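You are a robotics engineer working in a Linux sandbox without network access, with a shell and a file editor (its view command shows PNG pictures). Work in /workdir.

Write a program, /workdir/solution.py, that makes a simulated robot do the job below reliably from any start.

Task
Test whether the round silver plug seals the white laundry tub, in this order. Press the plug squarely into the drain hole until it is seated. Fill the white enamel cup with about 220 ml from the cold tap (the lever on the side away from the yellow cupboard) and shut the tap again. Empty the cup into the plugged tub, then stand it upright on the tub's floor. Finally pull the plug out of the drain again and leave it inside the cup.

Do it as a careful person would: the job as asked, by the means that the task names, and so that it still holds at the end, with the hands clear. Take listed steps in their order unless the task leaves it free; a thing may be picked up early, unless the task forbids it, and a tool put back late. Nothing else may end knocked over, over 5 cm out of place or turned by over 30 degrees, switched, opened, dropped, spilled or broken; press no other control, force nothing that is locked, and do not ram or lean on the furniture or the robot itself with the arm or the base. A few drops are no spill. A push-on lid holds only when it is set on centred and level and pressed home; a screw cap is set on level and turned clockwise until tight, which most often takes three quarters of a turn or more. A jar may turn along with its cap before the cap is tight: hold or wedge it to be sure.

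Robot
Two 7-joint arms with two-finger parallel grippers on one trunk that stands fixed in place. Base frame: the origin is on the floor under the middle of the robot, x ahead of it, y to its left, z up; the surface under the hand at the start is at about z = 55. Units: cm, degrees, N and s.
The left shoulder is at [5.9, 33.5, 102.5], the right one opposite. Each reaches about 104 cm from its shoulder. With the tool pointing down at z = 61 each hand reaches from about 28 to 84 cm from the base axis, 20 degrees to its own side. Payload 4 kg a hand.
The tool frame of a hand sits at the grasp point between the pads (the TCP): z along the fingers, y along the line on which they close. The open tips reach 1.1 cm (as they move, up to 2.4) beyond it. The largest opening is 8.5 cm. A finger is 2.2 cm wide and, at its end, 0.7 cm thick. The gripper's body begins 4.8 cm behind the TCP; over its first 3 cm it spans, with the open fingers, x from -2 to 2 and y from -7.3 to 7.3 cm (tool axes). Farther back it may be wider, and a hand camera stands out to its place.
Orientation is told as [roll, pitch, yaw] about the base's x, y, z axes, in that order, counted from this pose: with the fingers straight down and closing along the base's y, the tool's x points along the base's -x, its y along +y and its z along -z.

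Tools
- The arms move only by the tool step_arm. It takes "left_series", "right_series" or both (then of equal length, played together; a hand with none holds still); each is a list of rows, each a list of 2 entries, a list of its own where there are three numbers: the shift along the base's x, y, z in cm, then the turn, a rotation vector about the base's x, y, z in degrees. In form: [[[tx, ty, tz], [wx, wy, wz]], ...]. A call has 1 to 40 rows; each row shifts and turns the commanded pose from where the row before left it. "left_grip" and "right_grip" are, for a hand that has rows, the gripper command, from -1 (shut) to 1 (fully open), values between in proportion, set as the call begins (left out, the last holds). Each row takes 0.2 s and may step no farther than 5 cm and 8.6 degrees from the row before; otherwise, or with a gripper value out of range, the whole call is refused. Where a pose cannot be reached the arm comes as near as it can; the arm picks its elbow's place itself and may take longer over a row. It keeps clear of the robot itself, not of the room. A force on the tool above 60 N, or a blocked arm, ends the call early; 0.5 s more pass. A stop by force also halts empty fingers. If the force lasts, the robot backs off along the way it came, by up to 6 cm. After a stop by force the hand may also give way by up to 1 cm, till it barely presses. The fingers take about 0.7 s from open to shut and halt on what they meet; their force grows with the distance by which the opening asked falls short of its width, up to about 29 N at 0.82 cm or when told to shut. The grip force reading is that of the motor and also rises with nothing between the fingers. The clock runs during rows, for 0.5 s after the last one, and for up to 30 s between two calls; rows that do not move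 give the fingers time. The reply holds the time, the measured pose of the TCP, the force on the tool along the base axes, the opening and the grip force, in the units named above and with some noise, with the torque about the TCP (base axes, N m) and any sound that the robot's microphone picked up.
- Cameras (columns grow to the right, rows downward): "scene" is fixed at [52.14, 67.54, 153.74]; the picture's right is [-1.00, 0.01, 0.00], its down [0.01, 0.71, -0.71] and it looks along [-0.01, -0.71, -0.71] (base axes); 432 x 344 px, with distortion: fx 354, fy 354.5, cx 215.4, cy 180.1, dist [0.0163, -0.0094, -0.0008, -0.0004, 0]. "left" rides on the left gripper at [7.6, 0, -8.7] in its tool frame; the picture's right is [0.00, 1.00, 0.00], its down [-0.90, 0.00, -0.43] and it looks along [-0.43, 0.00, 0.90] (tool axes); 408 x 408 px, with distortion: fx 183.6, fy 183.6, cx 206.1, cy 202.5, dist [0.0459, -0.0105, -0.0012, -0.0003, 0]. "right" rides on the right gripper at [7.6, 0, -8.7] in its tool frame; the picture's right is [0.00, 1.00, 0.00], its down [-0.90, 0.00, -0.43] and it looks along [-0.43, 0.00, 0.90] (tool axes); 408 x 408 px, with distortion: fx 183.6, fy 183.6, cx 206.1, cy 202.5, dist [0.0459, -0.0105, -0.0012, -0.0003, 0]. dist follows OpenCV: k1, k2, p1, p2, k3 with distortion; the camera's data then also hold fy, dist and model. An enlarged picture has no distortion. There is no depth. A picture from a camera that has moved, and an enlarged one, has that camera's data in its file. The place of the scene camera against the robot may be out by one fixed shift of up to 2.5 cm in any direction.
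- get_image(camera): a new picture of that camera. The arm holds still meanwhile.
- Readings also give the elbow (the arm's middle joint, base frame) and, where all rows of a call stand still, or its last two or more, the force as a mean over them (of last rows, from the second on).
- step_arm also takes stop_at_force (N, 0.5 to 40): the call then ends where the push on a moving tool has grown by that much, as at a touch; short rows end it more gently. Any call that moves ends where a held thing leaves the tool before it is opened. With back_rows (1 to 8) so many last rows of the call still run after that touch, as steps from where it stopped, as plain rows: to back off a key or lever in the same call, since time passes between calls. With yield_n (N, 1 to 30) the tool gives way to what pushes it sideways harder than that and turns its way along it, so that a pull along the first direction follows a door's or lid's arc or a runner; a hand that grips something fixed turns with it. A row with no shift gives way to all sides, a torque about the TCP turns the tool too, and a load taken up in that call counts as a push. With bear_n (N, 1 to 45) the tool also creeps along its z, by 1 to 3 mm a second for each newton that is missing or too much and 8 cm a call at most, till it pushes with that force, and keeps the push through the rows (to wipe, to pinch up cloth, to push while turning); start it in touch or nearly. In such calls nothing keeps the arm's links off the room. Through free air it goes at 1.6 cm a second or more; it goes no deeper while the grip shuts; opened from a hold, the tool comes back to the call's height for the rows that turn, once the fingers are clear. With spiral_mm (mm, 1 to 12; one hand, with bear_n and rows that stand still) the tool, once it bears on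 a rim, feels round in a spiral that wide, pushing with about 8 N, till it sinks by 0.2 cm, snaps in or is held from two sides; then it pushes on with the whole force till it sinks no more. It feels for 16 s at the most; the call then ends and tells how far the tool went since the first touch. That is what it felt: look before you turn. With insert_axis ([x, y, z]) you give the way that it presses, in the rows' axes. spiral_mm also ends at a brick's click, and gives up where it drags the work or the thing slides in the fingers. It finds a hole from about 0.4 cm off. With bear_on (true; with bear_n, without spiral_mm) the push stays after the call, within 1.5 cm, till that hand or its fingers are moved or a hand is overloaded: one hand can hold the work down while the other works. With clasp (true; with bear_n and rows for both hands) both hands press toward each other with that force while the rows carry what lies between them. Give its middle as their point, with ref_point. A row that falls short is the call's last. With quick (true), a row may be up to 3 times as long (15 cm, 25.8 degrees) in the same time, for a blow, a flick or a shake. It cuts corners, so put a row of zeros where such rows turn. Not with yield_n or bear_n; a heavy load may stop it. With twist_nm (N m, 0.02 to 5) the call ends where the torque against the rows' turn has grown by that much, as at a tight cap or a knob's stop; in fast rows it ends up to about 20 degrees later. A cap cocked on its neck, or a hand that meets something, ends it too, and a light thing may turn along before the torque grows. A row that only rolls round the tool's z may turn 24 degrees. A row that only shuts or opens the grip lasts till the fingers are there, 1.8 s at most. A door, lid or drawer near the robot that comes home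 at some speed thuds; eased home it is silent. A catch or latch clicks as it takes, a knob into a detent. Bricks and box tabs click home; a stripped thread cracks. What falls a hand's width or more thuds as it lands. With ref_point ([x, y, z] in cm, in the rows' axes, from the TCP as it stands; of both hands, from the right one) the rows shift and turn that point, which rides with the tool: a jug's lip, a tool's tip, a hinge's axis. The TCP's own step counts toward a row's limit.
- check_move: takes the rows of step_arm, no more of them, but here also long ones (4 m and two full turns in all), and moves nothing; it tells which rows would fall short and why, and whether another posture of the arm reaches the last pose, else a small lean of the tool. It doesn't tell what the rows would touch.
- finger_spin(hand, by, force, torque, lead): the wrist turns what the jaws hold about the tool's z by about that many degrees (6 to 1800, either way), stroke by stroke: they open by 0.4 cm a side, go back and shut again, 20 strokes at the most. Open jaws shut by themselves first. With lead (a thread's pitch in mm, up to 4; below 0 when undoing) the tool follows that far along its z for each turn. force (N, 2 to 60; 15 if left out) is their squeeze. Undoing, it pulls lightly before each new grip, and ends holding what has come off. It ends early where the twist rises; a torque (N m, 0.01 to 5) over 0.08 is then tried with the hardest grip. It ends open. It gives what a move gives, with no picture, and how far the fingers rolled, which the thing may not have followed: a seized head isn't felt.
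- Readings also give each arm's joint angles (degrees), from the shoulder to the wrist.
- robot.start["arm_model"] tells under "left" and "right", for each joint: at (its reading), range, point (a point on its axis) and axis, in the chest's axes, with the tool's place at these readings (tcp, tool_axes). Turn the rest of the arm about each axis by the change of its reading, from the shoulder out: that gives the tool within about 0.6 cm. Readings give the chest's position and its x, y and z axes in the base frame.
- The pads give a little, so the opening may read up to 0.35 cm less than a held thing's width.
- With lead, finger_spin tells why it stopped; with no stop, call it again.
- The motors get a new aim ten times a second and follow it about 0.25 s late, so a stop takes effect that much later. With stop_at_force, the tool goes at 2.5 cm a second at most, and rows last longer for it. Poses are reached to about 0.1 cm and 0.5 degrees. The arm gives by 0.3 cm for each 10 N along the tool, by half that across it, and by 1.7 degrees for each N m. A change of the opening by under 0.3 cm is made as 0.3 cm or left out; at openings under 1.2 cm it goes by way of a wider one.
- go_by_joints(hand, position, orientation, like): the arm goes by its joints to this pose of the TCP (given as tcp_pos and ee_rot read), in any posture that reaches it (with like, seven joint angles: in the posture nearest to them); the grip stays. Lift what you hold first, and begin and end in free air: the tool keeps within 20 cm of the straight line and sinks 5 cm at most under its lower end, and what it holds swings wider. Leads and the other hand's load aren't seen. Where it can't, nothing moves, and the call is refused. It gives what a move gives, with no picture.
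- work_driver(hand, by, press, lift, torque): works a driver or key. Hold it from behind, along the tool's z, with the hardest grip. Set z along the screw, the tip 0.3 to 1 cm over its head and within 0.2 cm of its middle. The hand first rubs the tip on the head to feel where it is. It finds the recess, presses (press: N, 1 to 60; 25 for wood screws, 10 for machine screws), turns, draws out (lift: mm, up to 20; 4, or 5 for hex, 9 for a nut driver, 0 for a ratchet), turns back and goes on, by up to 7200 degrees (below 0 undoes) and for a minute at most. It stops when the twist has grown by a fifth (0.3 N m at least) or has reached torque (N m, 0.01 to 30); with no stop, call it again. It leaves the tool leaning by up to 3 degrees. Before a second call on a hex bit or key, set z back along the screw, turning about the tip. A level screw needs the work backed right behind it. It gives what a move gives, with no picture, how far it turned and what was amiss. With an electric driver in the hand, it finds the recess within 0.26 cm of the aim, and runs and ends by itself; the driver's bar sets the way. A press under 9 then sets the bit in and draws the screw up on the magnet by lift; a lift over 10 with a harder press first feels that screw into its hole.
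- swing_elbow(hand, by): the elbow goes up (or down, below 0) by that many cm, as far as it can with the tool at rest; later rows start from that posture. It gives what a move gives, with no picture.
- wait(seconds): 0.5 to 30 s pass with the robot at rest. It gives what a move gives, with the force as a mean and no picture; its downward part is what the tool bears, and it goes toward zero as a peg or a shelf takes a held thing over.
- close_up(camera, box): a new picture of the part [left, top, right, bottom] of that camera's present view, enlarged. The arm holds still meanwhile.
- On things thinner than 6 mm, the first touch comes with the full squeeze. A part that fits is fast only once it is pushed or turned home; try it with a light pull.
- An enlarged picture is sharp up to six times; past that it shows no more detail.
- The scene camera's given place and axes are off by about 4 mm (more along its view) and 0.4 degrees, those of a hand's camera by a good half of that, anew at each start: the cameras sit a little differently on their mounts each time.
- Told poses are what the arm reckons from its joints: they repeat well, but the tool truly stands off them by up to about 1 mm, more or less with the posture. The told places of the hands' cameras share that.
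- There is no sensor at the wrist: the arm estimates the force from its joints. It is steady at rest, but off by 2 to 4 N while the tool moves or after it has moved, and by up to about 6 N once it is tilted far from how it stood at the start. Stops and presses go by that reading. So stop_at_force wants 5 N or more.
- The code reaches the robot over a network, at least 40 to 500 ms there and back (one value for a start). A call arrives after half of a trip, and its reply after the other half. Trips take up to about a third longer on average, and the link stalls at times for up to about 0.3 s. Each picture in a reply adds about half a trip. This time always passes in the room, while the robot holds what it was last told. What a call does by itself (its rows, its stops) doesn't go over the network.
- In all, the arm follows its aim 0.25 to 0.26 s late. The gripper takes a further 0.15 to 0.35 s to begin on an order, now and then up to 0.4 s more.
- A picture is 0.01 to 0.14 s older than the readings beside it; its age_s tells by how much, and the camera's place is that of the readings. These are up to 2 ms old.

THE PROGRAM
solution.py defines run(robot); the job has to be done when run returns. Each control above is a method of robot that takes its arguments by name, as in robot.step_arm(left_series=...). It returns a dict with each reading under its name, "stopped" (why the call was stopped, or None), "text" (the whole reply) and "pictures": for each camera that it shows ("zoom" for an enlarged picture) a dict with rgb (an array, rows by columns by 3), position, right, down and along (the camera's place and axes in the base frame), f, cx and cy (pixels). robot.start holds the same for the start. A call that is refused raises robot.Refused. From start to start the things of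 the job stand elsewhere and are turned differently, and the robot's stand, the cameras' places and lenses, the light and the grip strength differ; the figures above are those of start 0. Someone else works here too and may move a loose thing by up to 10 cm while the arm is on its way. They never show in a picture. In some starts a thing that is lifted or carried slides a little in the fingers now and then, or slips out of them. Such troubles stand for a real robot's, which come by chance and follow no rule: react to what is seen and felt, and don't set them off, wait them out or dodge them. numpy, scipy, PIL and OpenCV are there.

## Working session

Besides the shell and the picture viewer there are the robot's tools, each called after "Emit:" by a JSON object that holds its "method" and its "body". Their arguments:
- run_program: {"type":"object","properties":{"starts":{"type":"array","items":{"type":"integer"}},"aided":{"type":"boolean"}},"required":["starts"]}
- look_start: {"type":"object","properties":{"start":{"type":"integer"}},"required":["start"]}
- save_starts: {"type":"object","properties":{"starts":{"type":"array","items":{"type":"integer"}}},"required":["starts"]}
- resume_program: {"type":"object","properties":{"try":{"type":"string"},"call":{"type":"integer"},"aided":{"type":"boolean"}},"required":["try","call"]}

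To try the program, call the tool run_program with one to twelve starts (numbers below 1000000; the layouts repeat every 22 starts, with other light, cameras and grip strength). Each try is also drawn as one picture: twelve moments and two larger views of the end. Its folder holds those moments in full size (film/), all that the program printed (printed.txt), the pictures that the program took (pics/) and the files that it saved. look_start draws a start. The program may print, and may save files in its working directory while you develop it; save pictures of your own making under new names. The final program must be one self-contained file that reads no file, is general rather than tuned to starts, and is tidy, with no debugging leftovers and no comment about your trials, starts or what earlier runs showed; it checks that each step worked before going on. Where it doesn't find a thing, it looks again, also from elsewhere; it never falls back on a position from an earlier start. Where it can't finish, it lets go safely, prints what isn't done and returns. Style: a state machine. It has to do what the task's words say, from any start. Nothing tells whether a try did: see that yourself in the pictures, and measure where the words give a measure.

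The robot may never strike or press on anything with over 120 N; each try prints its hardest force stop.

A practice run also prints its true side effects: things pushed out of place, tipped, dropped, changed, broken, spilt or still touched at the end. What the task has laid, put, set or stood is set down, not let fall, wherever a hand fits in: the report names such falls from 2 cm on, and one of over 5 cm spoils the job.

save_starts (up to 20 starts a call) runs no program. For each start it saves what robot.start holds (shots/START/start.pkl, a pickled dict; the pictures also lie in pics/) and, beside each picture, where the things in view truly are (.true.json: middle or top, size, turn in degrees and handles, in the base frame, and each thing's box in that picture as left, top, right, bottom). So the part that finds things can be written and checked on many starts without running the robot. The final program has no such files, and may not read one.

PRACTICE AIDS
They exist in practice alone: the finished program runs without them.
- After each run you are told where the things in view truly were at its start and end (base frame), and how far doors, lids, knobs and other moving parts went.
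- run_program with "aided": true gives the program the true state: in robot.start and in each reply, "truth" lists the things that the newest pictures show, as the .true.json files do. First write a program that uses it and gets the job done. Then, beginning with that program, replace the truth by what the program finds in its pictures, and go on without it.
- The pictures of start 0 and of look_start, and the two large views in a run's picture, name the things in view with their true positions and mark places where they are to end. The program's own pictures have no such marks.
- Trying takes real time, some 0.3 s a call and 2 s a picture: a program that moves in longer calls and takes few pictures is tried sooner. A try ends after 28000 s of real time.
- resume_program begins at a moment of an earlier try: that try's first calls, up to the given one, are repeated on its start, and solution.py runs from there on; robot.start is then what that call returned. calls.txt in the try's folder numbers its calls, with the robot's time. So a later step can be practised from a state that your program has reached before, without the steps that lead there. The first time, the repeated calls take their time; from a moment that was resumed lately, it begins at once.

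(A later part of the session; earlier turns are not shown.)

```bash
cd /workdir && wc -l src/*.py && cat src/a_head.py src/b_plan.py
```

```text
  285 src/a_head.py
  295 src/b_plan.py
  166 src/c_moves.py
  206 src/d_see.py
  487 src/e_job.py
 1439 total
"""Leak test of a laundry tub: plug the drain, pour in a measured cup of cold water, unplug.

Lengths are in cm and angles in degrees. Once the tub has been found, everything is reckoned in
its frame: the origin on the ground under the drain, x toward the tap, y toward the hot side, z up.
A pose of a hand is (x, y, z, heading, lean, roll); see `attitude`.
"""
from collections import Counter
from contextlib import suppress

import cv2
import numpy as np
from scipy import ndimage
from scipy.sparse.csgraph import dijkstra
from scipy.spatial.transform import Rotation

HANDS = ("left", "right")
UP = np.array([0.0, 0.0, 1.0])
CAMERA = np.array([7.6, 0.0, -8.7])        # a hand camera's place in its tool frame
CAMERA_AXES = np.array([[0.0, 1.0, 0.0], [-0.903, 0.0, -0.43], [-0.43, 0.0, 0.903]])    # right, down, along

# The tub and its tap.
FLOOR, DECK = 55.0, 86.0
BASIN = (-24.7, 18.7, 25.2)                # front, back and half width of the floor
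SHELL = (-27.55, 33.75, 28.0)              # the same outside, with the deck
TAP_X, OUTLET_X, OUTLET_Z = 27.2, 8.2, 107.5
LEVER_PIVOT = np.array([TAP_X, 0.0, 91.0])
COLD_LEVER = np.array([TAP_X, -7.2, 97.5])
FLANGE_R = 4.5

# The plug and the cup.
PLUG_R, PLUG_HEIGHT, KNOB_R, KNOB_Z = 3.4, 2.7, 1.0, 2.2
BEAD_R, WALL_R, BORE_R = 4.33, 4.12, 3.9
CUP_HEIGHT, CUP_BOTTOM = 8.0, 0.7
RIM = FLOOR + CUP_HEIGHT
FILL_SPOT = np.array([OUTLET_X + 1.0, 0.0, FLOOR])
DRAIN = np.array([0.0, 0.0, FLOOR])
WANTED_ML = 220.0


class Setback(Exception):
    """A step did not work; `state` names the state to go on from, if not the same one."""

    def __init__(self, what, state=None):
        super().__init__(what)
        self.state = state


class NoWay(Setback):
    """The arms cannot do a movement as things stand."""


# ---------------------------------------------------------------- geometry

def turn(rotvec):
    return Rotation.from_rotvec(np.radians(rotvec)).as_matrix()


def bearing(angle):
    """Level unit vectors at these angles from x."""
    a = np.radians(angle)
    return np.stack([np.cos(a), np.sin(a), np.zeros_like(a)], -1)


def wrapped(angle):
    return (angle + 180.0) % 360.0 - 180.0


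def attitude(poses):
    """Tool axes: the fingers lean from straight down toward the heading, then roll about
    themselves. At roll 0 the camera is on the low side of the hand, at 180 on top."""
    a = np.asarray(poses, float)[..., 3:].reshape(-1, 3) * [1, -1, 1] + [0, 180, 0]
    return Rotation.from_euler("ZYZ", a, degrees=True).as_matrix().reshape(np.shape(poses)[:-1] + (3, 3))


def pose(position, heading, lean, roll):
    angles = np.stack(np.broadcast_arrays(heading, lean, roll), -1).astype(float)
    return np.concatenate(np.broadcast_arrays(np.asarray(position, float), angles), -1)


def shifted(poses, by):
    out = np.array(poses, float)
    out[..., :3] += by
    return out


def backed(poses, distance):
    """The poses drawn back along their fingers."""
    return shifted(poses, -attitude(poses)[..., 2] * distance)


def between(keys, cm=3.0, degrees=12.0):
    """Poses along the straight lines through key poses (..., keys, 6), and each one's leg."""
    out, legs = [keys[..., 0, :]], [0]
    for leg in range(1, keys.shape[-2]):
        a, b = keys[..., leg - 1, :], keys[..., leg, :]
        span = np.linalg.norm((b - a)[..., :3], axis=-1).max(), np.abs((b - a)[..., 3:]).sum(-1).max()
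        count = int(max(1, np.ceil(span[0] / cm), np.ceil(span[1] / degrees)))
        out += [a + (b - a) * k / count for k in range(1, count + 1)]
        legs += [leg] * count
    return np.stack(out, -2), np.array(legs)


def ring(radius, count):
    return radius * bearing(np.arange(count) * 360.0 / count)


def balls(centres, radius):
    centres = np.asarray(centres, float)
    return np.concatenate([centres, np.broadcast_to(np.reshape(radius, (-1, 1)), centres.shape[:-1] + (1,))], -1)


def placed(shape, position, axes):
    """Balls given in a moving frame, at each of its places."""
    centres = shape[..., :3] @ np.swapaxes(axes, -1, -2) + position[..., None, :]
    return np.concatenate([centres, np.broadcast_to(shape[..., 3:], centres.shape[:-1] + (1,))], -1)


def pad_reach(width):
    """How far the finger tips stand beyond the TCP at this opening."""
    return np.sqrt(5.715 ** 2 - (width / 2 - 0.49) ** 2) - 3.3


def hand_shape(width):
    """Balls that cover a hand with this opening, in its tool frame."""
    tip, half = pad_reach(width), width / 2
    side = [(x, half + y, tip - z, r) for x in (-0.7, 0.7) for y, z, r in ((0.35, 0.4, 0.45), (0.5, 1.7, 0.6))]
    side += [(0, half + 0.8, tip - 3.1, 1.2), (0, half + 0.9, tip - 4.9, 1.7), (0, half + 2.2, tip - 5.1, 1.3),
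             (0, half / 2 + 4.1, tip / 2 - 6.3, 1.3), (0, 5.7, -7.6, 1.5), (0, 2.5, -7.0, 2.6),
             (7.7, 0.8, -9.8, 2.7), (5.3, 2.4, -15.3, 3.0)]
    middle = [(0, 0, -4.8, 2.4), (0, 0, -9.5, 4.0), (-3.6, 0, -10, 2.6)] + [(0, 0, z, 4.2) for z in (-13, -17, -21, -25)]
    return np.array(side + [(x, -y, z, r) for x, y, z, r in side] + middle, float)


def plug_shape(foot):
    return balls(foot + ring(PLUG_R - 0.5, 10) + UP, 0.5)


def cup_shape(foot, handle):
    body = [balls(foot + ring(BEAD_R - 1.5, 8) + z * UP, 1.7) for z in (2.3, 6.6)]
    return np.vstack(body + [balls([foot + 5.8 * bearing(handle) + 5.0 * UP], 2.0)])


# ---------------------------------------------------------------- the room

def box_distance(points, low, high):
    out = np.maximum(np.subtract(low, points, dtype=points.dtype), np.subtract(points, high, dtype=points.dtype))
    return np.linalg.norm(np.maximum(out, 0), axis=-1) + np.minimum(out.max(-1), 0)


def rod_distance(points, a, b, radius):
    along = np.subtract(b, a)
    part = np.clip((points - a) @ along / (along @ along), 0, 1)
    return np.linalg.norm(points - a - part[..., None] * along, axis=-1) - radius


def tap_rods():
    reach = (TAP_X - OUTLET_X) / 2
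    arch = [(TAP_X, 0, DECK)] + [(TAP_X - reach + reach * np.cos(a), 0, 112 + reach * np.sin(a))
                                 for a in np.linspace(0, np.pi, 6)] + [(OUTLET_X, 0, OUTLET_Z + 1)]
    return [(a, b, 1.5) for a, b in zip(arch, arch[1:])] + [
        ((TAP_X, 0, DECK), (TAP_X, 0, 93.5), 2.4), ((TAP_X, -6.3, 91), (TAP_X, 6.3, 91), 1.25),
        ((TAP_X, 6.4, 91), (TAP_X, 7.3, 98.4), 0.8), ((TAP_X, -6.4, 91), (TAP_X, -7.3, 98.4), 0.8)]


class Room:
    """What an arm has to keep clear of: the furniture, the robot's stand and loose `things` (balls)."""
    FAR = 8.0
    FURNITURE = [((-14, 88, 0), (40, 300, 300)), ((24, -67, 0), (40, -45, 300)), ((-30, -300, 0), (40, -73, 300))]

    def __init__(self, frame, things=(), water=False):
        self.frame = frame
        self.things = np.vstack([np.zeros((0, 4)), *things])
        self.rods = tap_rods() + [((OUTLET_X, 0, RIM), (OUTLET_X, 0, OUTLET_Z), 1.0)] * water

    def gap(self, shape, headroom=1.0):
        """The free space round each of these balls, counted up to FAR. Heights are known better
        than places, so the space over the floor and the deck may count `headroom` times."""
        p, radius = shape[..., :3].reshape(-1, 3), shape[..., 3].ravel()
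        inside = np.minimum(np.minimum(p[:, 0] - BASIN[0], BASIN[1] - p[:, 0]), BASIN[2] - np.abs(p[:, 1]))
        shell = box_distance(p, (SHELL[0], -SHELL[2], 0), (SHELL[1], SHELL[2], DECK))
        gap = np.where(inside > 0, np.hypot(inside, np.maximum(p[:, 2] - DECK, 0)), shell)
        gap = np.where((shell < p[:, 2] - DECK + 1e-6) & (inside <= 0), radius + (shell - radius) * headroom, gap)
        gap = np.minimum(np.minimum(gap, SHELL[1] - p[:, 0]), radius + (p[:, 2] - FLOOR - radius) * headroom)
        reach = radius + self.FAR
        near = np.abs(p[:, 1]) > 45 - reach
        for low, high in self.FURNITURE:
            gap[near] = np.minimum(gap[near], box_distance(p[near], low, high))
        near = (np.abs(p[:, 1]) < 8 + reach) & (p[:, 0] > OUTLET_X - 2 - reach) & (p[:, 2] < 124 + reach)
        gap[near] = np.minimum(gap[near], np.min([rod_distance(p[near], *rod) for rod in self.rods], 0))
        if len(self.things):
            centres, sizes = self.things[:, :3], self.things[:, 3]
            near = box_distance(p, centres.min(0), centres.max(0)) < sizes.max() + reach
            square = (p[near] ** 2).sum(1)[:, None] + (centres ** 2).sum(1) - 2 * p[near] @ centres.T
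            gap[near] = np.minimum(gap[near], (np.sqrt(np.maximum(square, 0)) - sizes).min(1))
        x, y, z = self.frame.to_base(p).T
        stand = np.minimum(np.hypot(np.maximum(x - 18, 0), np.maximum(z - 76, 0)), np.hypot(x, y) - 6)
        gap = np.minimum(gap, np.minimum(stand, x + 28))
        return np.minimum(gap - radius, self.FAR).reshape(shape.shape[:-1])


class Frame:
    """Where the tub stands in the robot's base frame."""

    def __init__(self, x=0.0, y=0.0, angle=0.0):
        self.origin, self.angle, self.axes = np.array([x, y, 0.0]), angle, turn(angle * UP)

    def to_base(self, points):
        return points @ self.axes.T + self.origin

    def from_base(self, points):
        return (points - self.origin) @ self.axes


# ---------------------------------------------------------------- the arms

class Arm:
    """The kinematics of one arm in the tub's frame; postures are rows of seven joint angles."""

    def __init__(self, model, chest, chest_axes, frame):
        axes = np.array(chest_axes, float) @ frame.axes
        self.zero = np.array(model["at"], float)
        self.low, self.high = np.array(model["range"], float).T
        self.points = frame.from_base(np.array(chest, float)) + np.array(model["point"] + [model["tcp"]]) @ axes
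        self.axes = np.array(model["axis"]) @ axes
        self.axes /= np.linalg.norm(self.axes, axis=1, keepdims=True)
        self.tool = Rotation.from_matrix((np.array(model["tool_axes"]) @ axes).T).as_matrix()
        self.cross = np.array([np.cross(np.eye(3), axis) for axis in self.axes])

    def forward(self, postures):
        """The TCP, the tool's axes, and the joints' points and axes."""
        angles = np.radians(np.atleast_2d(postures) - self.zero)[..., None, None]
        turned = np.broadcast_to(np.eye(3), (len(angles), 3, 3))
        points, axes = [np.broadcast_to(self.points[0], (len(angles), 3))], []
        for i, k in enumerate(self.cross):
            axes.append(turned @ self.axes[i])
            turned = turned @ (np.eye(3) + np.sin(angles[:, i]) * k + (1 - np.cos(angles[:, i])) * (k @ k))
            points.append(points[-1] + turned @ (self.points[i + 1] - self.points[i]))
        return points[7], turned @ self.tool, np.stack(points[:7], 1), np.stack(axes, 1)

    def reach(self, postures, position, axes, steps):
        """Moves the joints as little as it can toward tool poses, like the arm's own controller.
        Gives the postures and what is left of the way."""
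        for step in range(steps + 1):
            tcp, tool, points, joint_axes = self.forward(postures)
            rest = np.c_[(position - tcp) / 30, Rotation.from_matrix(axes @ np.swapaxes(tool, 1, 2)).as_rotvec()]
            if step == steps:
                return postures, 30 * np.linalg.norm(rest, axis=1)
            rates = np.concatenate([np.cross(joint_axes, tcp[:, None] - points) / 30, joint_axes], 2)
            move = (rates @ np.linalg.solve(np.swapaxes(rates, 1, 2) @ rates + 1e-3 * np.eye(6), rest[..., None]))[..., 0]
            move *= np.minimum(1, 0.5 / (np.abs(move).max(1, keepdims=True) + 1e-9))
            postures = np.clip(postures + np.degrees(move), self.low, self.high)

    def links(self, postures):
        """Balls that cover the arm from the shoulder to the wrist, with the TCP and the tool's axes."""
        tcp, tool, points, _ = self.forward(postures)
        shoulder, elbow, wrist = points[:, 1:2], points[:, 3:4], points[:, 5:6]
        part = np.linspace(0.2, 1, 5)[:, None]
        centres = np.concatenate([shoulder + (elbow - shoulder) * part[1:], elbow + (wrist - elbow) * part], 1)
        return balls(centres, [6, 6, 6.5, 7.5, 6.5, 5.5, 5, 5, 6]), tcp, tool

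    def base(self):
        return balls(self.points[1] - np.outer([0, 8, 16, 24], UP), 6.5)

    def body(self, posture, width):
        links, tcp, tool = self.links(posture)
        return np.vstack([self.base(), links[0], placed(hand_shape(width), tcp, tool)[0]])

    def slack(self, postures):
        """The least room that any joint has left."""
        return np.minimum(postures - self.low, self.high - postures).min(-1)

    def link_gap(self, links, room, hand):
        """The least free space round the links, also between the upper arm and the hand."""
        upper = np.concatenate([np.broadcast_to(self.base(), (len(links), 4, 4)), links[:, :3]], 1)
        ends = np.concatenate([links[:, -1:], hand[:, ::3]], 1)
        apart = np.linalg.norm(upper[:, None, :, :3] - ends[:, :, None, :3], axis=-1) - upper[:, None, :, 3] - ends[..., 3:]
        return np.minimum(room.gap(links).min(1), apart.min((1, 2)) - 2)

    def natural(self, wrists, rng):
        """Random postures with the elbow up that roughly face these places of the wrist."""
        postures = rng.uniform([-45, -20, -70, 40, -130, -100, -150], [45, 70, 70, 130, 130, 100, 150], (len(wrists), 7))
        toward, ahead = wrists - self.points[1], np.cross(self.axes[1], UP)
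        swing = np.degrees(np.arctan2(toward[:, 1], toward[:, 0]) - np.arctan2(ahead[1], ahead[0]))
        postures[:, 0] += wrapped(self.zero[0] + self.axes[0, 2] * swing)
        return np.clip(postures, self.low, self.high)


# ---------------------------------------------------------------- planning

class Options:
    """Ways to do one movement: key poses (n, keys, 6) with a cost for each way. `load` (balls,
    as they stand at the key `taken`) rides in the hand from there to the key `left`."""

    def __init__(self, keys, cost, width, load=None, taken=0, left=0):
        self.keys, self.cost, self.width = np.stack(keys, 1), np.array(cost, float), width
        self.load, self.taken, self.left = load, taken, left

    def shape(self, rows, leg):
        hand = np.broadcast_to(hand_shape(self.width), (len(rows),) + hand_shape(self.width).shape)
        if self.load is None or not self.taken < leg <= self.left:
            return hand
        grasp = self.keys[rows, self.taken]
        axes = np.swapaxes(attitude(grasp), 1, 2)
        return np.concatenate([hand, placed(self.load, -(axes @ grasp[:, :3, None])[..., 0], axes)], 1)


def crowding(gap, wanted):
    return np.maximum(1 - gap / wanted, 0) ** 2


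def rehearse(arm, room, options, rows, postures):
    """Plays these options from these first postures; gives a cost for each, infinite where it fails."""
    path, legs = between(options.keys[rows])
    axes, postures = attitude(path), postures.copy()
    worst, alive = np.zeros((4, len(rows))), np.arange(len(rows))
    for step, leg in enumerate(legs):
        q, miss = arm.reach(postures[alive], path[alive, step, :3], axes[alive, step], 3)
        links, tcp, tool = arm.links(q)
        gap, slack = arm.link_gap(links, room, placed(hand_shape(options.width), tcp, tool)), arm.slack(q)
        odd = crowding(np.abs(q[:, 1]), 15) + crowding(np.abs(q[:, 5]), 20) + crowding(q[:, 3], 35)
        jump = np.abs(q - postures[alive]).max(1)
        worst[:, alive] = np.maximum(worst[:, alive], [crowding(gap, 7), crowding(slack, 30), odd, jump / 60])
        postures[alive] = q
        alive = alive[(miss < 0.3) & (gap > 1.0) & (slack > 5) & (jump < 35)]
        if not len(alive):
            break
    cost = np.full(len(rows), np.inf)
    cost[alive] = np.array([6, 3, 1.5, 1]) @ worst[:, alive]
    return cost


def screen(arm, room, options):
    """The cost of options for the hand alone; infinite where it is out of reach, touches or
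    was not tried because there are enough."""
    wrists = options.keys[..., :3] - 31 * attitude(options.keys)[..., 2]
    stretch = np.linalg.norm(wrists - arm.points[1], axis=-1)
    guess = options.cost + 2 * crowding(73 - stretch.max(1), 8)
    waiting = np.flatnonzero((stretch.max(1) < 72.5) & (stretch.min(1) > 26) & np.isfinite(guess))
    waiting = waiting[np.argsort(guess[waiting] + 3 * (waiting * 0.618 % 1))]
    cost = np.full(len(guess), np.inf)
    for first in range(0, len(waiting), 500):
        rows = waiting[first:first + 500]
        path, legs = between(options.keys[rows], 3.0, 15.0)
        alive, total, least = np.arange(len(rows)), np.zeros(len(rows)), np.full(len(rows), Room.FAR)
        for step in np.argsort(np.arange(len(legs)) * 0.618 % 1):
            at = path[alive, step]
            gap = room.gap(placed(options.shape(rows[alive], legs[step]), at[:, :3], attitude(at)), headroom=4).min(1)
            total[alive] += crowding(gap, 5) / len(legs)
            least[alive] = np.minimum(least[alive], gap)
            alive = alive[gap > 0.25]
            if not len(alive):
                break
        cost[rows[alive]] = (guess[rows] + 4 * total + 3 * crowding(least, 2.5))[alive]
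        if np.isfinite(cost).sum() > 300:
            break
    return cost


def best_ways(arm, room, options, posture, rng, count=6):
    """The cheapest options for this arm, each as (cost, row, first posture)."""
    cost = screen(arm, room, options)
    rows = np.argsort(cost + rng.uniform(0, 1.5, len(cost)))[:min(160, np.isfinite(cost).sum())]
    if not len(rows):
        return []
    rows = np.resize(rows, min(1600, 60 * len(rows)))
    first, axes = options.keys[rows, 0], attitude(options.keys[rows, 0])
    seeds = arm.natural(first[:, :3] - 31 * axes[..., 2], rng)
    seeds[:len(rows) // 8] = posture
    seeds, miss = arm.reach(seeds, first[:, :3], axes, 24)
    good = (miss < 0.1) & (arm.slack(seeds) > 8)
    rows, seeds = rows[good], seeds[good]
    if not len(rows):
        return []
    cost = cost[rows] + rehearse(arm, room, options, rows, seeds) + joint_distance(seeds, posture) / 150
    return [(cost[i], rows[i], seeds[i]) for i in np.argsort(cost)[:count] if np.isfinite(cost[i])]


def joint_distance(a, b):
    return np.linalg.norm((a - b) * [1, 1, 0.8, 0.8, 0.5, 0.5, 0.3], axis=-1)


def route(arm, room, shape, start, goal, rng):
    """Postures that lead from start to goal in straight, free lines of the joints, or None."""
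    def gaps(postures):
        links, tcp, tool = arm.links(postures)
        hand = placed(shape, tcp, tool)
        return np.minimum(arm.link_gap(links, room, hand), room.gap(hand).min(1))

    ends = np.array([start, goal])
    allowed = gaps(ends) - 0.3

    def free(postures):
        eased = allowed + 0.1 * joint_distance(postures[:, None], ends)
        return gaps(postures) > np.minimum(eased.min(1), 3.5)

    mix = rng.choice([0, 1, 0.3, 0.5, 0.7], (700, 1))
    spread = rng.uniform(5, 45, (700, 1)) * [1, 1, 1, 1, 1.5, 1.2, 1.5]
    nodes = np.clip(start + mix * (goal - start) + spread * rng.normal(size=(700, 7)), arm.low + 10, arm.high - 10)
    nodes = np.vstack([ends, nodes[gaps(nodes) > np.minimum(4.5, allowed.min() + 2)][:200]])
    length = joint_distance(nodes[:, None], nodes) + 10
    checked = np.zeros(length.shape, bool)
    for _ in range(900):
        before = dijkstra(length, indices=0, return_predecessors=True)[1]
        if before[1] < 0:
            return None
        chain = [1]
        while chain[-1]:
            chain.append(before[chain[-1]])
        for a, b in zip(chain, chain[1:]):
            if not checked[a, b]:
                checked[a, b] = checked[b, a] = True
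                if not free(np.linspace(nodes[a], nodes[b], int(length[a, b] / 2.5))).all():
                    length[a, b] = length[b, a] = 0
                    break
        else:
            return nodes[chain[::-1]]
    return None


# ---------------------------------------------------------------- the robot

def other(hand):
    return HANDS[1 - HANDS.index(hand)]


class Body:
    """The robot's controls and readings in the tub's frame, and its planned movements."""

    def __init__(self, robot):
        self.robot, self.readings = robot, dict(robot.start)
        self.rng = np.random.default_rng(0)
        self.rest = {}
        self.set_frame(Frame())

    def set_frame(self, frame):
        start = self.robot.start
        self.frame = frame
        self.arms = {hand: Arm(start["arm_model"][hand], start["chest position"], start["chest axes"], frame)
                     for hand in HANDS}

    def call(self, control, **arguments):
        try:
            reply = getattr(self.robot, control)(**arguments)
        except self.robot.Refused as refusal:
            raise Setback(f"{control} was refused: {refusal}") from None
        self.readings.update(reply)
        return reply

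    def tcp(self, hand):
        return self.frame.from_base(np.array(self.readings[hand + "_tcp_pos"]))

    def axes(self, hand):
        turned = Rotation.from_euler("xyz", self.readings[hand + "_ee_rot"], degrees=True).as_matrix()
        return self.frame.axes.T @ turned @ np.diag([-1.0, 1.0, -1.0])

    def posture(self, hand):
        return np.array(self.readings[hand + "_joint angles"], float)

    def width(self, hand):
        return self.readings[hand + "_width"]

    def force(self, hand):
        return np.array(self.readings[hand + "_wrist_force"]) @ self.frame.axes

    def clock(self):
        return self.readings["clock"]

    def picture(self, hand, points):
        """A picture from a hand's camera, enlarged so that these points just fit in."""
        lens = self.robot.start["pictures"][hand]
        size = len(lens["rgb"])
        seen = (points - self.tcp(hand) - self.axes(hand) @ CAMERA) @ self.axes(hand) @ CAMERA_AXES.T
        pixels = np.clip(lens["f"] * seen[:, :2] / np.maximum(seen[:, 2:], 1) + [lens["cx"], lens["cy"]], 0, size)
        half = np.clip(np.ptp(pixels, axis=0).max() / 2 + 3, size / 12, size / 2)
        middle = np.clip((pixels.min(0) + pixels.max(0)) / 2, half, size - half)
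        box = [int(edge) for edge in (*(middle - half), *(middle + half))]
        return Picture(self.call("close_up", camera=hand, box=box)["pictures"]["zoom"], self.frame)

    def wait(self, seconds):
        self.call("wait", seconds=float(np.clip(seconds, 0.5, 30)))

    def grip(self, hand, width):
        """Drives the fingers to this opening; 0 squeezes with all force."""
        self.call("step_arm", **{hand + "_series": [[[0, 0, 0], [0, 0, 0]]] * 3, hand + "_grip": width / 4.25 - 1})

    def step(self, hand, shifts, turns, **options):
        """Runs rows given in the tub's frame; tells why they were stopped, if they were."""
        rows = np.stack([shifts, turns], 1) @ self.frame.axes.T
        for first in range(0, len(rows), 40):
            stopped = self.call("step_arm", **{hand + "_series": rows[first:first + 40].tolist()}, **options)["stopped"]
            if stopped:
                return stopped
        return None

    def nudge(self, hand, shift, cm=1.0, **options):
        count = int(np.linalg.norm(shift) / cm) + 1
        return self.step(hand, np.tile(np.divide(shift, count), (count, 1)), np.zeros((count, 3)), **options)

    def bear(self, hand, way, newtons, **options):
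        """Pushes that way with this force for a moment; gives the force that was reached."""
        still = np.zeros((12, 3))
        self.step(hand, still, still, bear_n=newtons, insert_axis=(self.frame.axes @ way).tolist(), **options)
        return -self.force(hand) @ way

    def follow(self, hand, keys, cm=2.0, degrees=5.0, **options):
        """Goes from where the hand is through these key poses, and checks that it has arrived."""
        path = between(np.atleast_2d(keys), cm, degrees)[0]
        points = np.vstack([self.tcp(hand), path[:, :3]])
        axes = np.concatenate([[self.axes(hand)], attitude(path)])
        shifts = np.diff(points, axis=0)
        turns = np.degrees(Rotation.from_matrix(axes[1:] @ np.swapaxes(axes[:-1], 1, 2)).as_rotvec())
        parts = np.ceil(np.maximum(np.linalg.norm(shifts, axis=1) / cm, np.linalg.norm(turns, axis=1) / degrees) - 0.01)
        parts = np.maximum(parts, 1).astype(int)
        stopped = self.step(hand, *(np.repeat(rows / parts[:, None], parts, 0) for rows in (shifts, turns)), **options)
        if stopped or np.linalg.norm(self.tcp(hand) - points[-1]) > 1.5:
            raise Setback(f"the {hand} hand did not get through: {stopped or 'it fell short'}")

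    def withdraw(self, hand):
        """Draws a hand back and up, away from whatever lies at its fingers, as far as there is room."""
        tcp, tool = self.tcp(hand), self.axes(hand)
        ways = np.array([9 * UP, 6 * UP - 4 * tool[:, 2], 2 * UP - 8 * tool[:, 2], -8 * tool[:, 2]])
        path = tcp + ways[:, None] * np.linspace(0.1, 1, 10)[:, None]
        gaps = Room(self.frame).gap(placed(hand_shape(self.width(hand)), path, tool)).min(2)
        best = (np.minimum(gaps, 2).sum(1) + 5 * np.minimum(gaps.min(1), 0.5)).argmax()
        self.nudge(hand, ways[best] * np.cumprod(gaps[best] > min(gaps[best, 0], 0.5) - 0.2).mean(), stop_at_force=15)

    def travel(self, hand, goal, things):
        """Takes an arm to a posture by its joints, round everything; tells whether there is a way."""
        arm, beside = self.arms[hand], other(hand)
        room = Room(self.frame, [*things, self.arms[beside].body(self.posture(beside), self.width(beside))])
        stops = route(arm, room, hand_shape(self.width(hand)), self.posture(hand), goal, self.rng)
        if stops is None:
            return False
        for a, b in zip(stops, stops[1:]):
            count = int(np.ceil(joint_distance(a, b) / 35))
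            for posture in np.linspace(a, b, count + 1)[1:]:
                tcp, tool = (value[0] for value in arm.forward(posture)[:2])
                angles = Rotation.from_matrix(self.frame.axes @ tool @ np.diag([-1.0, 1.0, -1.0])).as_euler("xyz", degrees=True)
                reply = self.call("go_by_joints", hand=hand, position=self.frame.to_base(tcp).tolist(),
                                  orientation=angles.tolist(), like=posture.tolist())
                if reply["stopped"] or joint_distance(self.posture(hand), posture) > 20:
                    raise Setback(f"the {hand} arm did not get through: {reply['stopped'] or 'it took another posture'}")
        return True

    def rest_posture(self, hand):
        """A posture drawn back toward the shoulder, out of the other arm's way."""
        if hand not in self.rest:
            wanted = np.array([22.0, 38.0 if hand == "left" else -38.0, 112.0])
            offset = self.rng.normal(0, 5, (300, 3))
            keys = [pose(self.frame.from_base(wanted + offset), self.rng.uniform(-180, 180, 300), 0, 0)]
            options = Options(keys, np.linalg.norm(offset, axis=1) / 5, 3.0)
            ways = best_ways(self.arms[hand], Room(self.frame), options, self.posture(hand), self.rng)
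            self.rest[hand] = ways[0][2] if ways else self.posture(hand)
        return self.rest[hand]

    def park(self, hand, things):
        goal = self.rest_posture(hand)
        if joint_distance(self.posture(hand), goal) > 15 and not self.travel(hand, goal, things):
            raise Setback(f"there is no free way to draw the {hand} arm back")

    def engage(self, options, things, aims=(), busy=None, water=False):
        """Picks the best hand and option, parks the other arm and travels to the first key pose.
        `things` stay in the way throughout, `aims` until then. With `busy`, a hand and the balls
        of the room that its arm needs, that arm stays where it is."""
        ways, rooms = [], {}
        if options.load is not None:
            options.load[:, 3] -= np.maximum(0.5 - Room(self.frame, things).gap(options.load, headroom=4), 0)
        for hand in [other(busy[0])] if busy else HANDS:
            beside = busy[1] if busy else self.arms[other(hand)].body(self.rest_posture(other(hand)), 4.0)
            rooms[hand] = Room(self.frame, [*things, beside], water)
            ways += [(*way, hand) for way in best_ways(self.arms[hand], rooms[hand], options, self.posture(hand), self.rng)]
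        for _, row, posture, hand in sorted(ways, key=lambda way: way[0]):
            if not busy:
                self.park(other(hand), [*things, *aims])
            if abs(self.width(hand) - options.width) > 0.3:
                self.grip(hand, options.width)
            if self.travel(hand, posture, [*things, *aims]) and np.isfinite(
                    rehearse(self.arms[hand], rooms[hand], options, [row], self.posture(hand)[None])[0]):
                return hand, options.keys[row].copy()
        raise NoWay("no free way was found")
```

```bash
cd /workdir && cat src/c_moves.py
```

```text
# ---------------------------------------------------------------- the movements of the job

WAYS = 12000            # options drawn for each movement
PLUG_OPENING, CUP_OPENING, LEVER_OPENING = 3.8, 3.0, 4.0
LEVER_ANGLE = 7.2       # opens the tap to a thin, straight stream


def level(vectors):
    return vectors * [1, 1, 0]


def scatter(rng, low, high):
    return rng.uniform(low, high, (WAYS,) + np.shape(low))


def at_height(poses, z):
    out = np.array(poses, float)
    out[..., 2] = z
    return out


def path_length(keys):
    return sum(np.linalg.norm((b - a)[:, :3], axis=1) for a, b in zip(keys, keys[1:]))


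def view_options(rng, target, room, distance, slant, spread):
    """Poses from which a hand's camera sees `spread` cm round the target, clear of its own fingers."""
    distance, slant = scatter(rng, *distance), scatter(rng, *slant)
    line = attitude(pose(target, scatter(rng, -180, 180), slant, scatter(rng, -180, 180)))
    axes, camera = line @ turn([0, 7, 0]), target - line[..., 2] * distance[:, None]
    heading, lean, roll = Rotation.from_matrix(axes).as_euler("ZYZ", degrees=True).T
    part = np.linspace(0.1, 0.75, 12)[:, None]
    sight = balls(camera[:, None] + (target - camera)[:, None] * part, spread * part)
    blocked = room.gap(sight, headroom=100).min(1) < 0.5
    return Options([pose(camera - axes @ CAMERA, heading, 180 - lean, roll)], np.where(blocked, np.inf, 0), 1.5)


def knob_grasps(rng, foot, leans, depth):
    heading, lean, roll = scatter(rng, -180, 180), scatter(rng, *leans), rng.choice([0, 180], WAYS)
    return backed(pose(foot + KNOB_Z * UP, heading, lean, roll), depth)


def view_slant(poses):
    """How far from straight down a hand's camera looks at what lies ahead of the fingers."""
    return np.abs(poses[:, 4] + 22 * np.cos(np.radians(poses[:, 5])))


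def plug_options(rng, foot, goal, leans):
    """Keys: look, grasp, lifted, drawn out, two on the way, over the goal, set down, look."""
    grasp = knob_grasps(rng, foot, leans, 1.6)
    lifted = shifted(grasp, scatter(rng, 0.5, 1.0)[:, None] * UP)
    down = shifted(grasp, goal - foot)
    down[:, 3] += rng.normal(0, 50, WAYS).clip(-110, 110)
    over = shifted(down, 5 * UP)
    rise, drawn = rng.choice([0.3, 2, 10], WAYS)[:, None], scatter(rng, 0, 7)[:, None]
    out = shifted(lifted, rise * UP - bearing(grasp[:, 3]) * drawn * (foot[2] > RIM))
    high, low = (0.7 * grasp + 0.3 * down), (0.2 * grasp + 0.8 * down)
    if foot[2] > down[0, 2] + 10:
        high[:, :3] = np.c_[scatter(rng, [0, -17], [12, 17]), out[:, 2]]
        low[:, :3] = high[:, :3] * [0.5, 0.8, 0] + scatter(rng, FLOOR + 12, FLOOR + 20)[:, None] * UP
    else:
        high, low = out, at_height(over, np.maximum(out[:, 2], over[:, 2]))
    keys = [backed(grasp, 11), grasp, lifted, out, high, low, over, down, backed(down, 11)]
    cost = (grasp[:, 4] / 35) ** 2 + (view_slant(grasp) / 60) ** 2 + path_length(keys) / 40 + (rise[:, 0] < 1)
    return Options(keys, cost + np.abs(down[:, 3] - grasp[:, 3]) / 120, PLUG_OPENING, plug_shape(foot), 1, 7)


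def press_options(rng, foot):
    """Keys: over the knob, and on it with the shut finger tips."""
    lean = scatter(rng, 0, 10) * (scatter(rng, 0, 1) < 0.5)
    on = backed(pose(foot + PLUG_HEIGHT * UP, scatter(rng, -180, 180), lean, rng.choice([0, 180], WAYS)), pad_reach(0))
    return Options([shifted(on, 10 * UP), on], lean / 3, 0.0)


def stow_options(rng, foot, cup_foot):
    """Keys: look, grasp, lifted, over the cup."""
    grasp = knob_grasps(rng, foot, (0, 4), 1.9)
    lifted = shifted(grasp, (CUP_HEIGHT + 1.5) * UP)
    over = shifted(lifted, level(cup_foot - foot))
    over[:, 3] += rng.normal(0, 20, WAYS)
    cost = grasp[:, 4] / 4 + np.abs(over[:, 3] - grasp[:, 3]) / 120
    return Options([backed(grasp, 11), grasp, lifted, over], cost, PLUG_OPENING, plug_shape(foot), 1, 3)


def wall_grasps(rng, foot, handle, leans):
    """Grasps astride the cup's wall, the side of the cup that each takes, and what each costs.
    The part of the pads that is under the rim is centred where the wall runs along them."""
    side, lean = scatter(rng, -180, 180), scatter(rng, *leans)
    heading = side + rng.choice([-90, 90], WAYS)
    slope = np.radians(lean)
    depth = 3.1 - 1.5 * np.sin(slope)
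    ahead = 0.5 * depth * np.tan(slope)
    tips = foot + (WALL_R - 0.2 - 0.4 * np.sin(slope))[:, None] * bearing(side) + ahead[:, None] * bearing(heading)
    grasp = backed(pose(tips + (CUP_HEIGHT - depth)[:, None] * UP, heading, lean, rng.choice([0, 180], WAYS)), pad_reach(1))
    apart = np.abs(wrapped(side - handle))
    return grasp, side, np.where(apart < 55 + lean / 3, np.inf, crowding(apart, 130) * 4 + (view_slant(grasp) / 60) ** 2)


def moved_round(grasp, foot, goal, angle):
    """The grasp on a thing that has been taken from `foot` to `goal` and turned by `angle`."""
    out = grasp.copy()
    out[:, :3] = goal + Rotation.from_rotvec(np.radians(angle)[:, None] * UP).apply(grasp[:, :3] - foot)
    out[:, 3] += angle
    return out


def above(grasp):
    return shifted(backed(grasp, 4), 6 * UP)


def landing(foot, grasp, down):
    """Where a thing that is grasped at `foot` stands when the hand is at `down`."""
    return down[:3] + turn((down[3] - grasp[3]) * UP) @ (foot - grasp[:3])


def standing_room(rng, shoulder):
    """Places for the cup beside the drain, and a cost for those that upright fingers hardly reach."""
    places = DRAIN + scatter(rng, 11.5, 16)[:, None] * bearing(scatter(rng, 50, 310))
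    return places, 10 * crowding(70 - np.linalg.norm(level(places - shoulder), axis=1), 10)


def carry_options(rng, foot, handle, goal, dislike=0):
    """Keys: look, over the wall, grasp, lifted, on the way, over the goal, set down, clear, look."""
    grasp, side, cost = wall_grasps(rng, foot, handle, (0, 30))
    angle = rng.normal(0, 60, WAYS).clip(-150, 150)
    down = moved_round(grasp, foot, goal, angle)
    lift = scatter(rng, 3.5, 5)[:, None] * UP
    way = shifted((grasp + down) / 2, lift + level(rng.normal(0, 5, (WAYS, 3))))
    keys = [above(grasp), shifted(grasp, 4.5 * UP), grasp, shifted(grasp, lift), way,
            shifted(down, lift), down, shifted(down, 4.5 * UP), above(down)]
    cost += (grasp[:, 4] / 25) ** 2 + path_length(keys) / 30 + np.abs(angle) / 150 + dislike
    return Options(keys, cost + handle_cost(goal, handle + angle), CUP_OPENING, cup_shape(foot, handle), 2, 6)


def handle_cost(foot, handle):
    """The cost of a handle that points toward the drain."""
    toward_drain = np.degrees(np.arctan2(-foot[..., 1], -foot[..., 0]))
    return 6 * crowding(np.abs(wrapped(handle - toward_drain)), 110)


def pour_options(rng, foot, handle, goal, dislike):
    """Keys: look, over the wall, grasp, lifted, ready, tipped, ready, over the goal, set down, clear, look.
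    The cup is taken with leaning fingers, so that half a roll of the hand tips it past level."""
    grasp, side, cost = wall_grasps(rng, foot, handle, (36, 44))
    angle = rng.normal(0, 35, WAYS)
    place = scatter(rng, [-14, -16, FLOOR + 2], [12, 16, FLOOR + 25])
    ready = moved_round(grasp, foot, place, angle)
    tipped = ready.copy()
    tipped[:, 4] = 115 - grasp[:, 4]
    tipped[:, 5] += 180 * np.sign(np.sin(np.radians(side - grasp[:, 3])))
    turned = angle + rng.normal(0, 25, WAYS)
    down = moved_round(grasp, foot, goal, turned)
    lift = 4.5 * UP
    keys = [above(grasp), shifted(grasp, lift), grasp, shifted(grasp, lift), ready, tipped, ready,
            shifted(down, lift), down, shifted(down, lift), above(down)]
    cost += (place[:, 2] - FLOOR) / 8 + path_length(keys) / 60 + handle_cost(goal, handle + turned) / 2 + dislike
    return Options(keys, cost, CUP_OPENING, cup_shape(foot, handle), 2, 8)


def lever_options(rng):
    """Keys: look, and grasp on the cold lever from the front."""
    heading, lean = scatter(rng, -12, 32), scatter(rng, 55, 92)
    grasp = backed(pose(COLD_LEVER, heading, lean, rng.choice([0, 180], WAYS)), scatter(rng, 0.6, 1.2)[:, None])
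    return Options([backed(grasp, 8), grasp], (heading / 25) ** 2 + ((lean - 80) / 30) ** 2, LEVER_OPENING)
```

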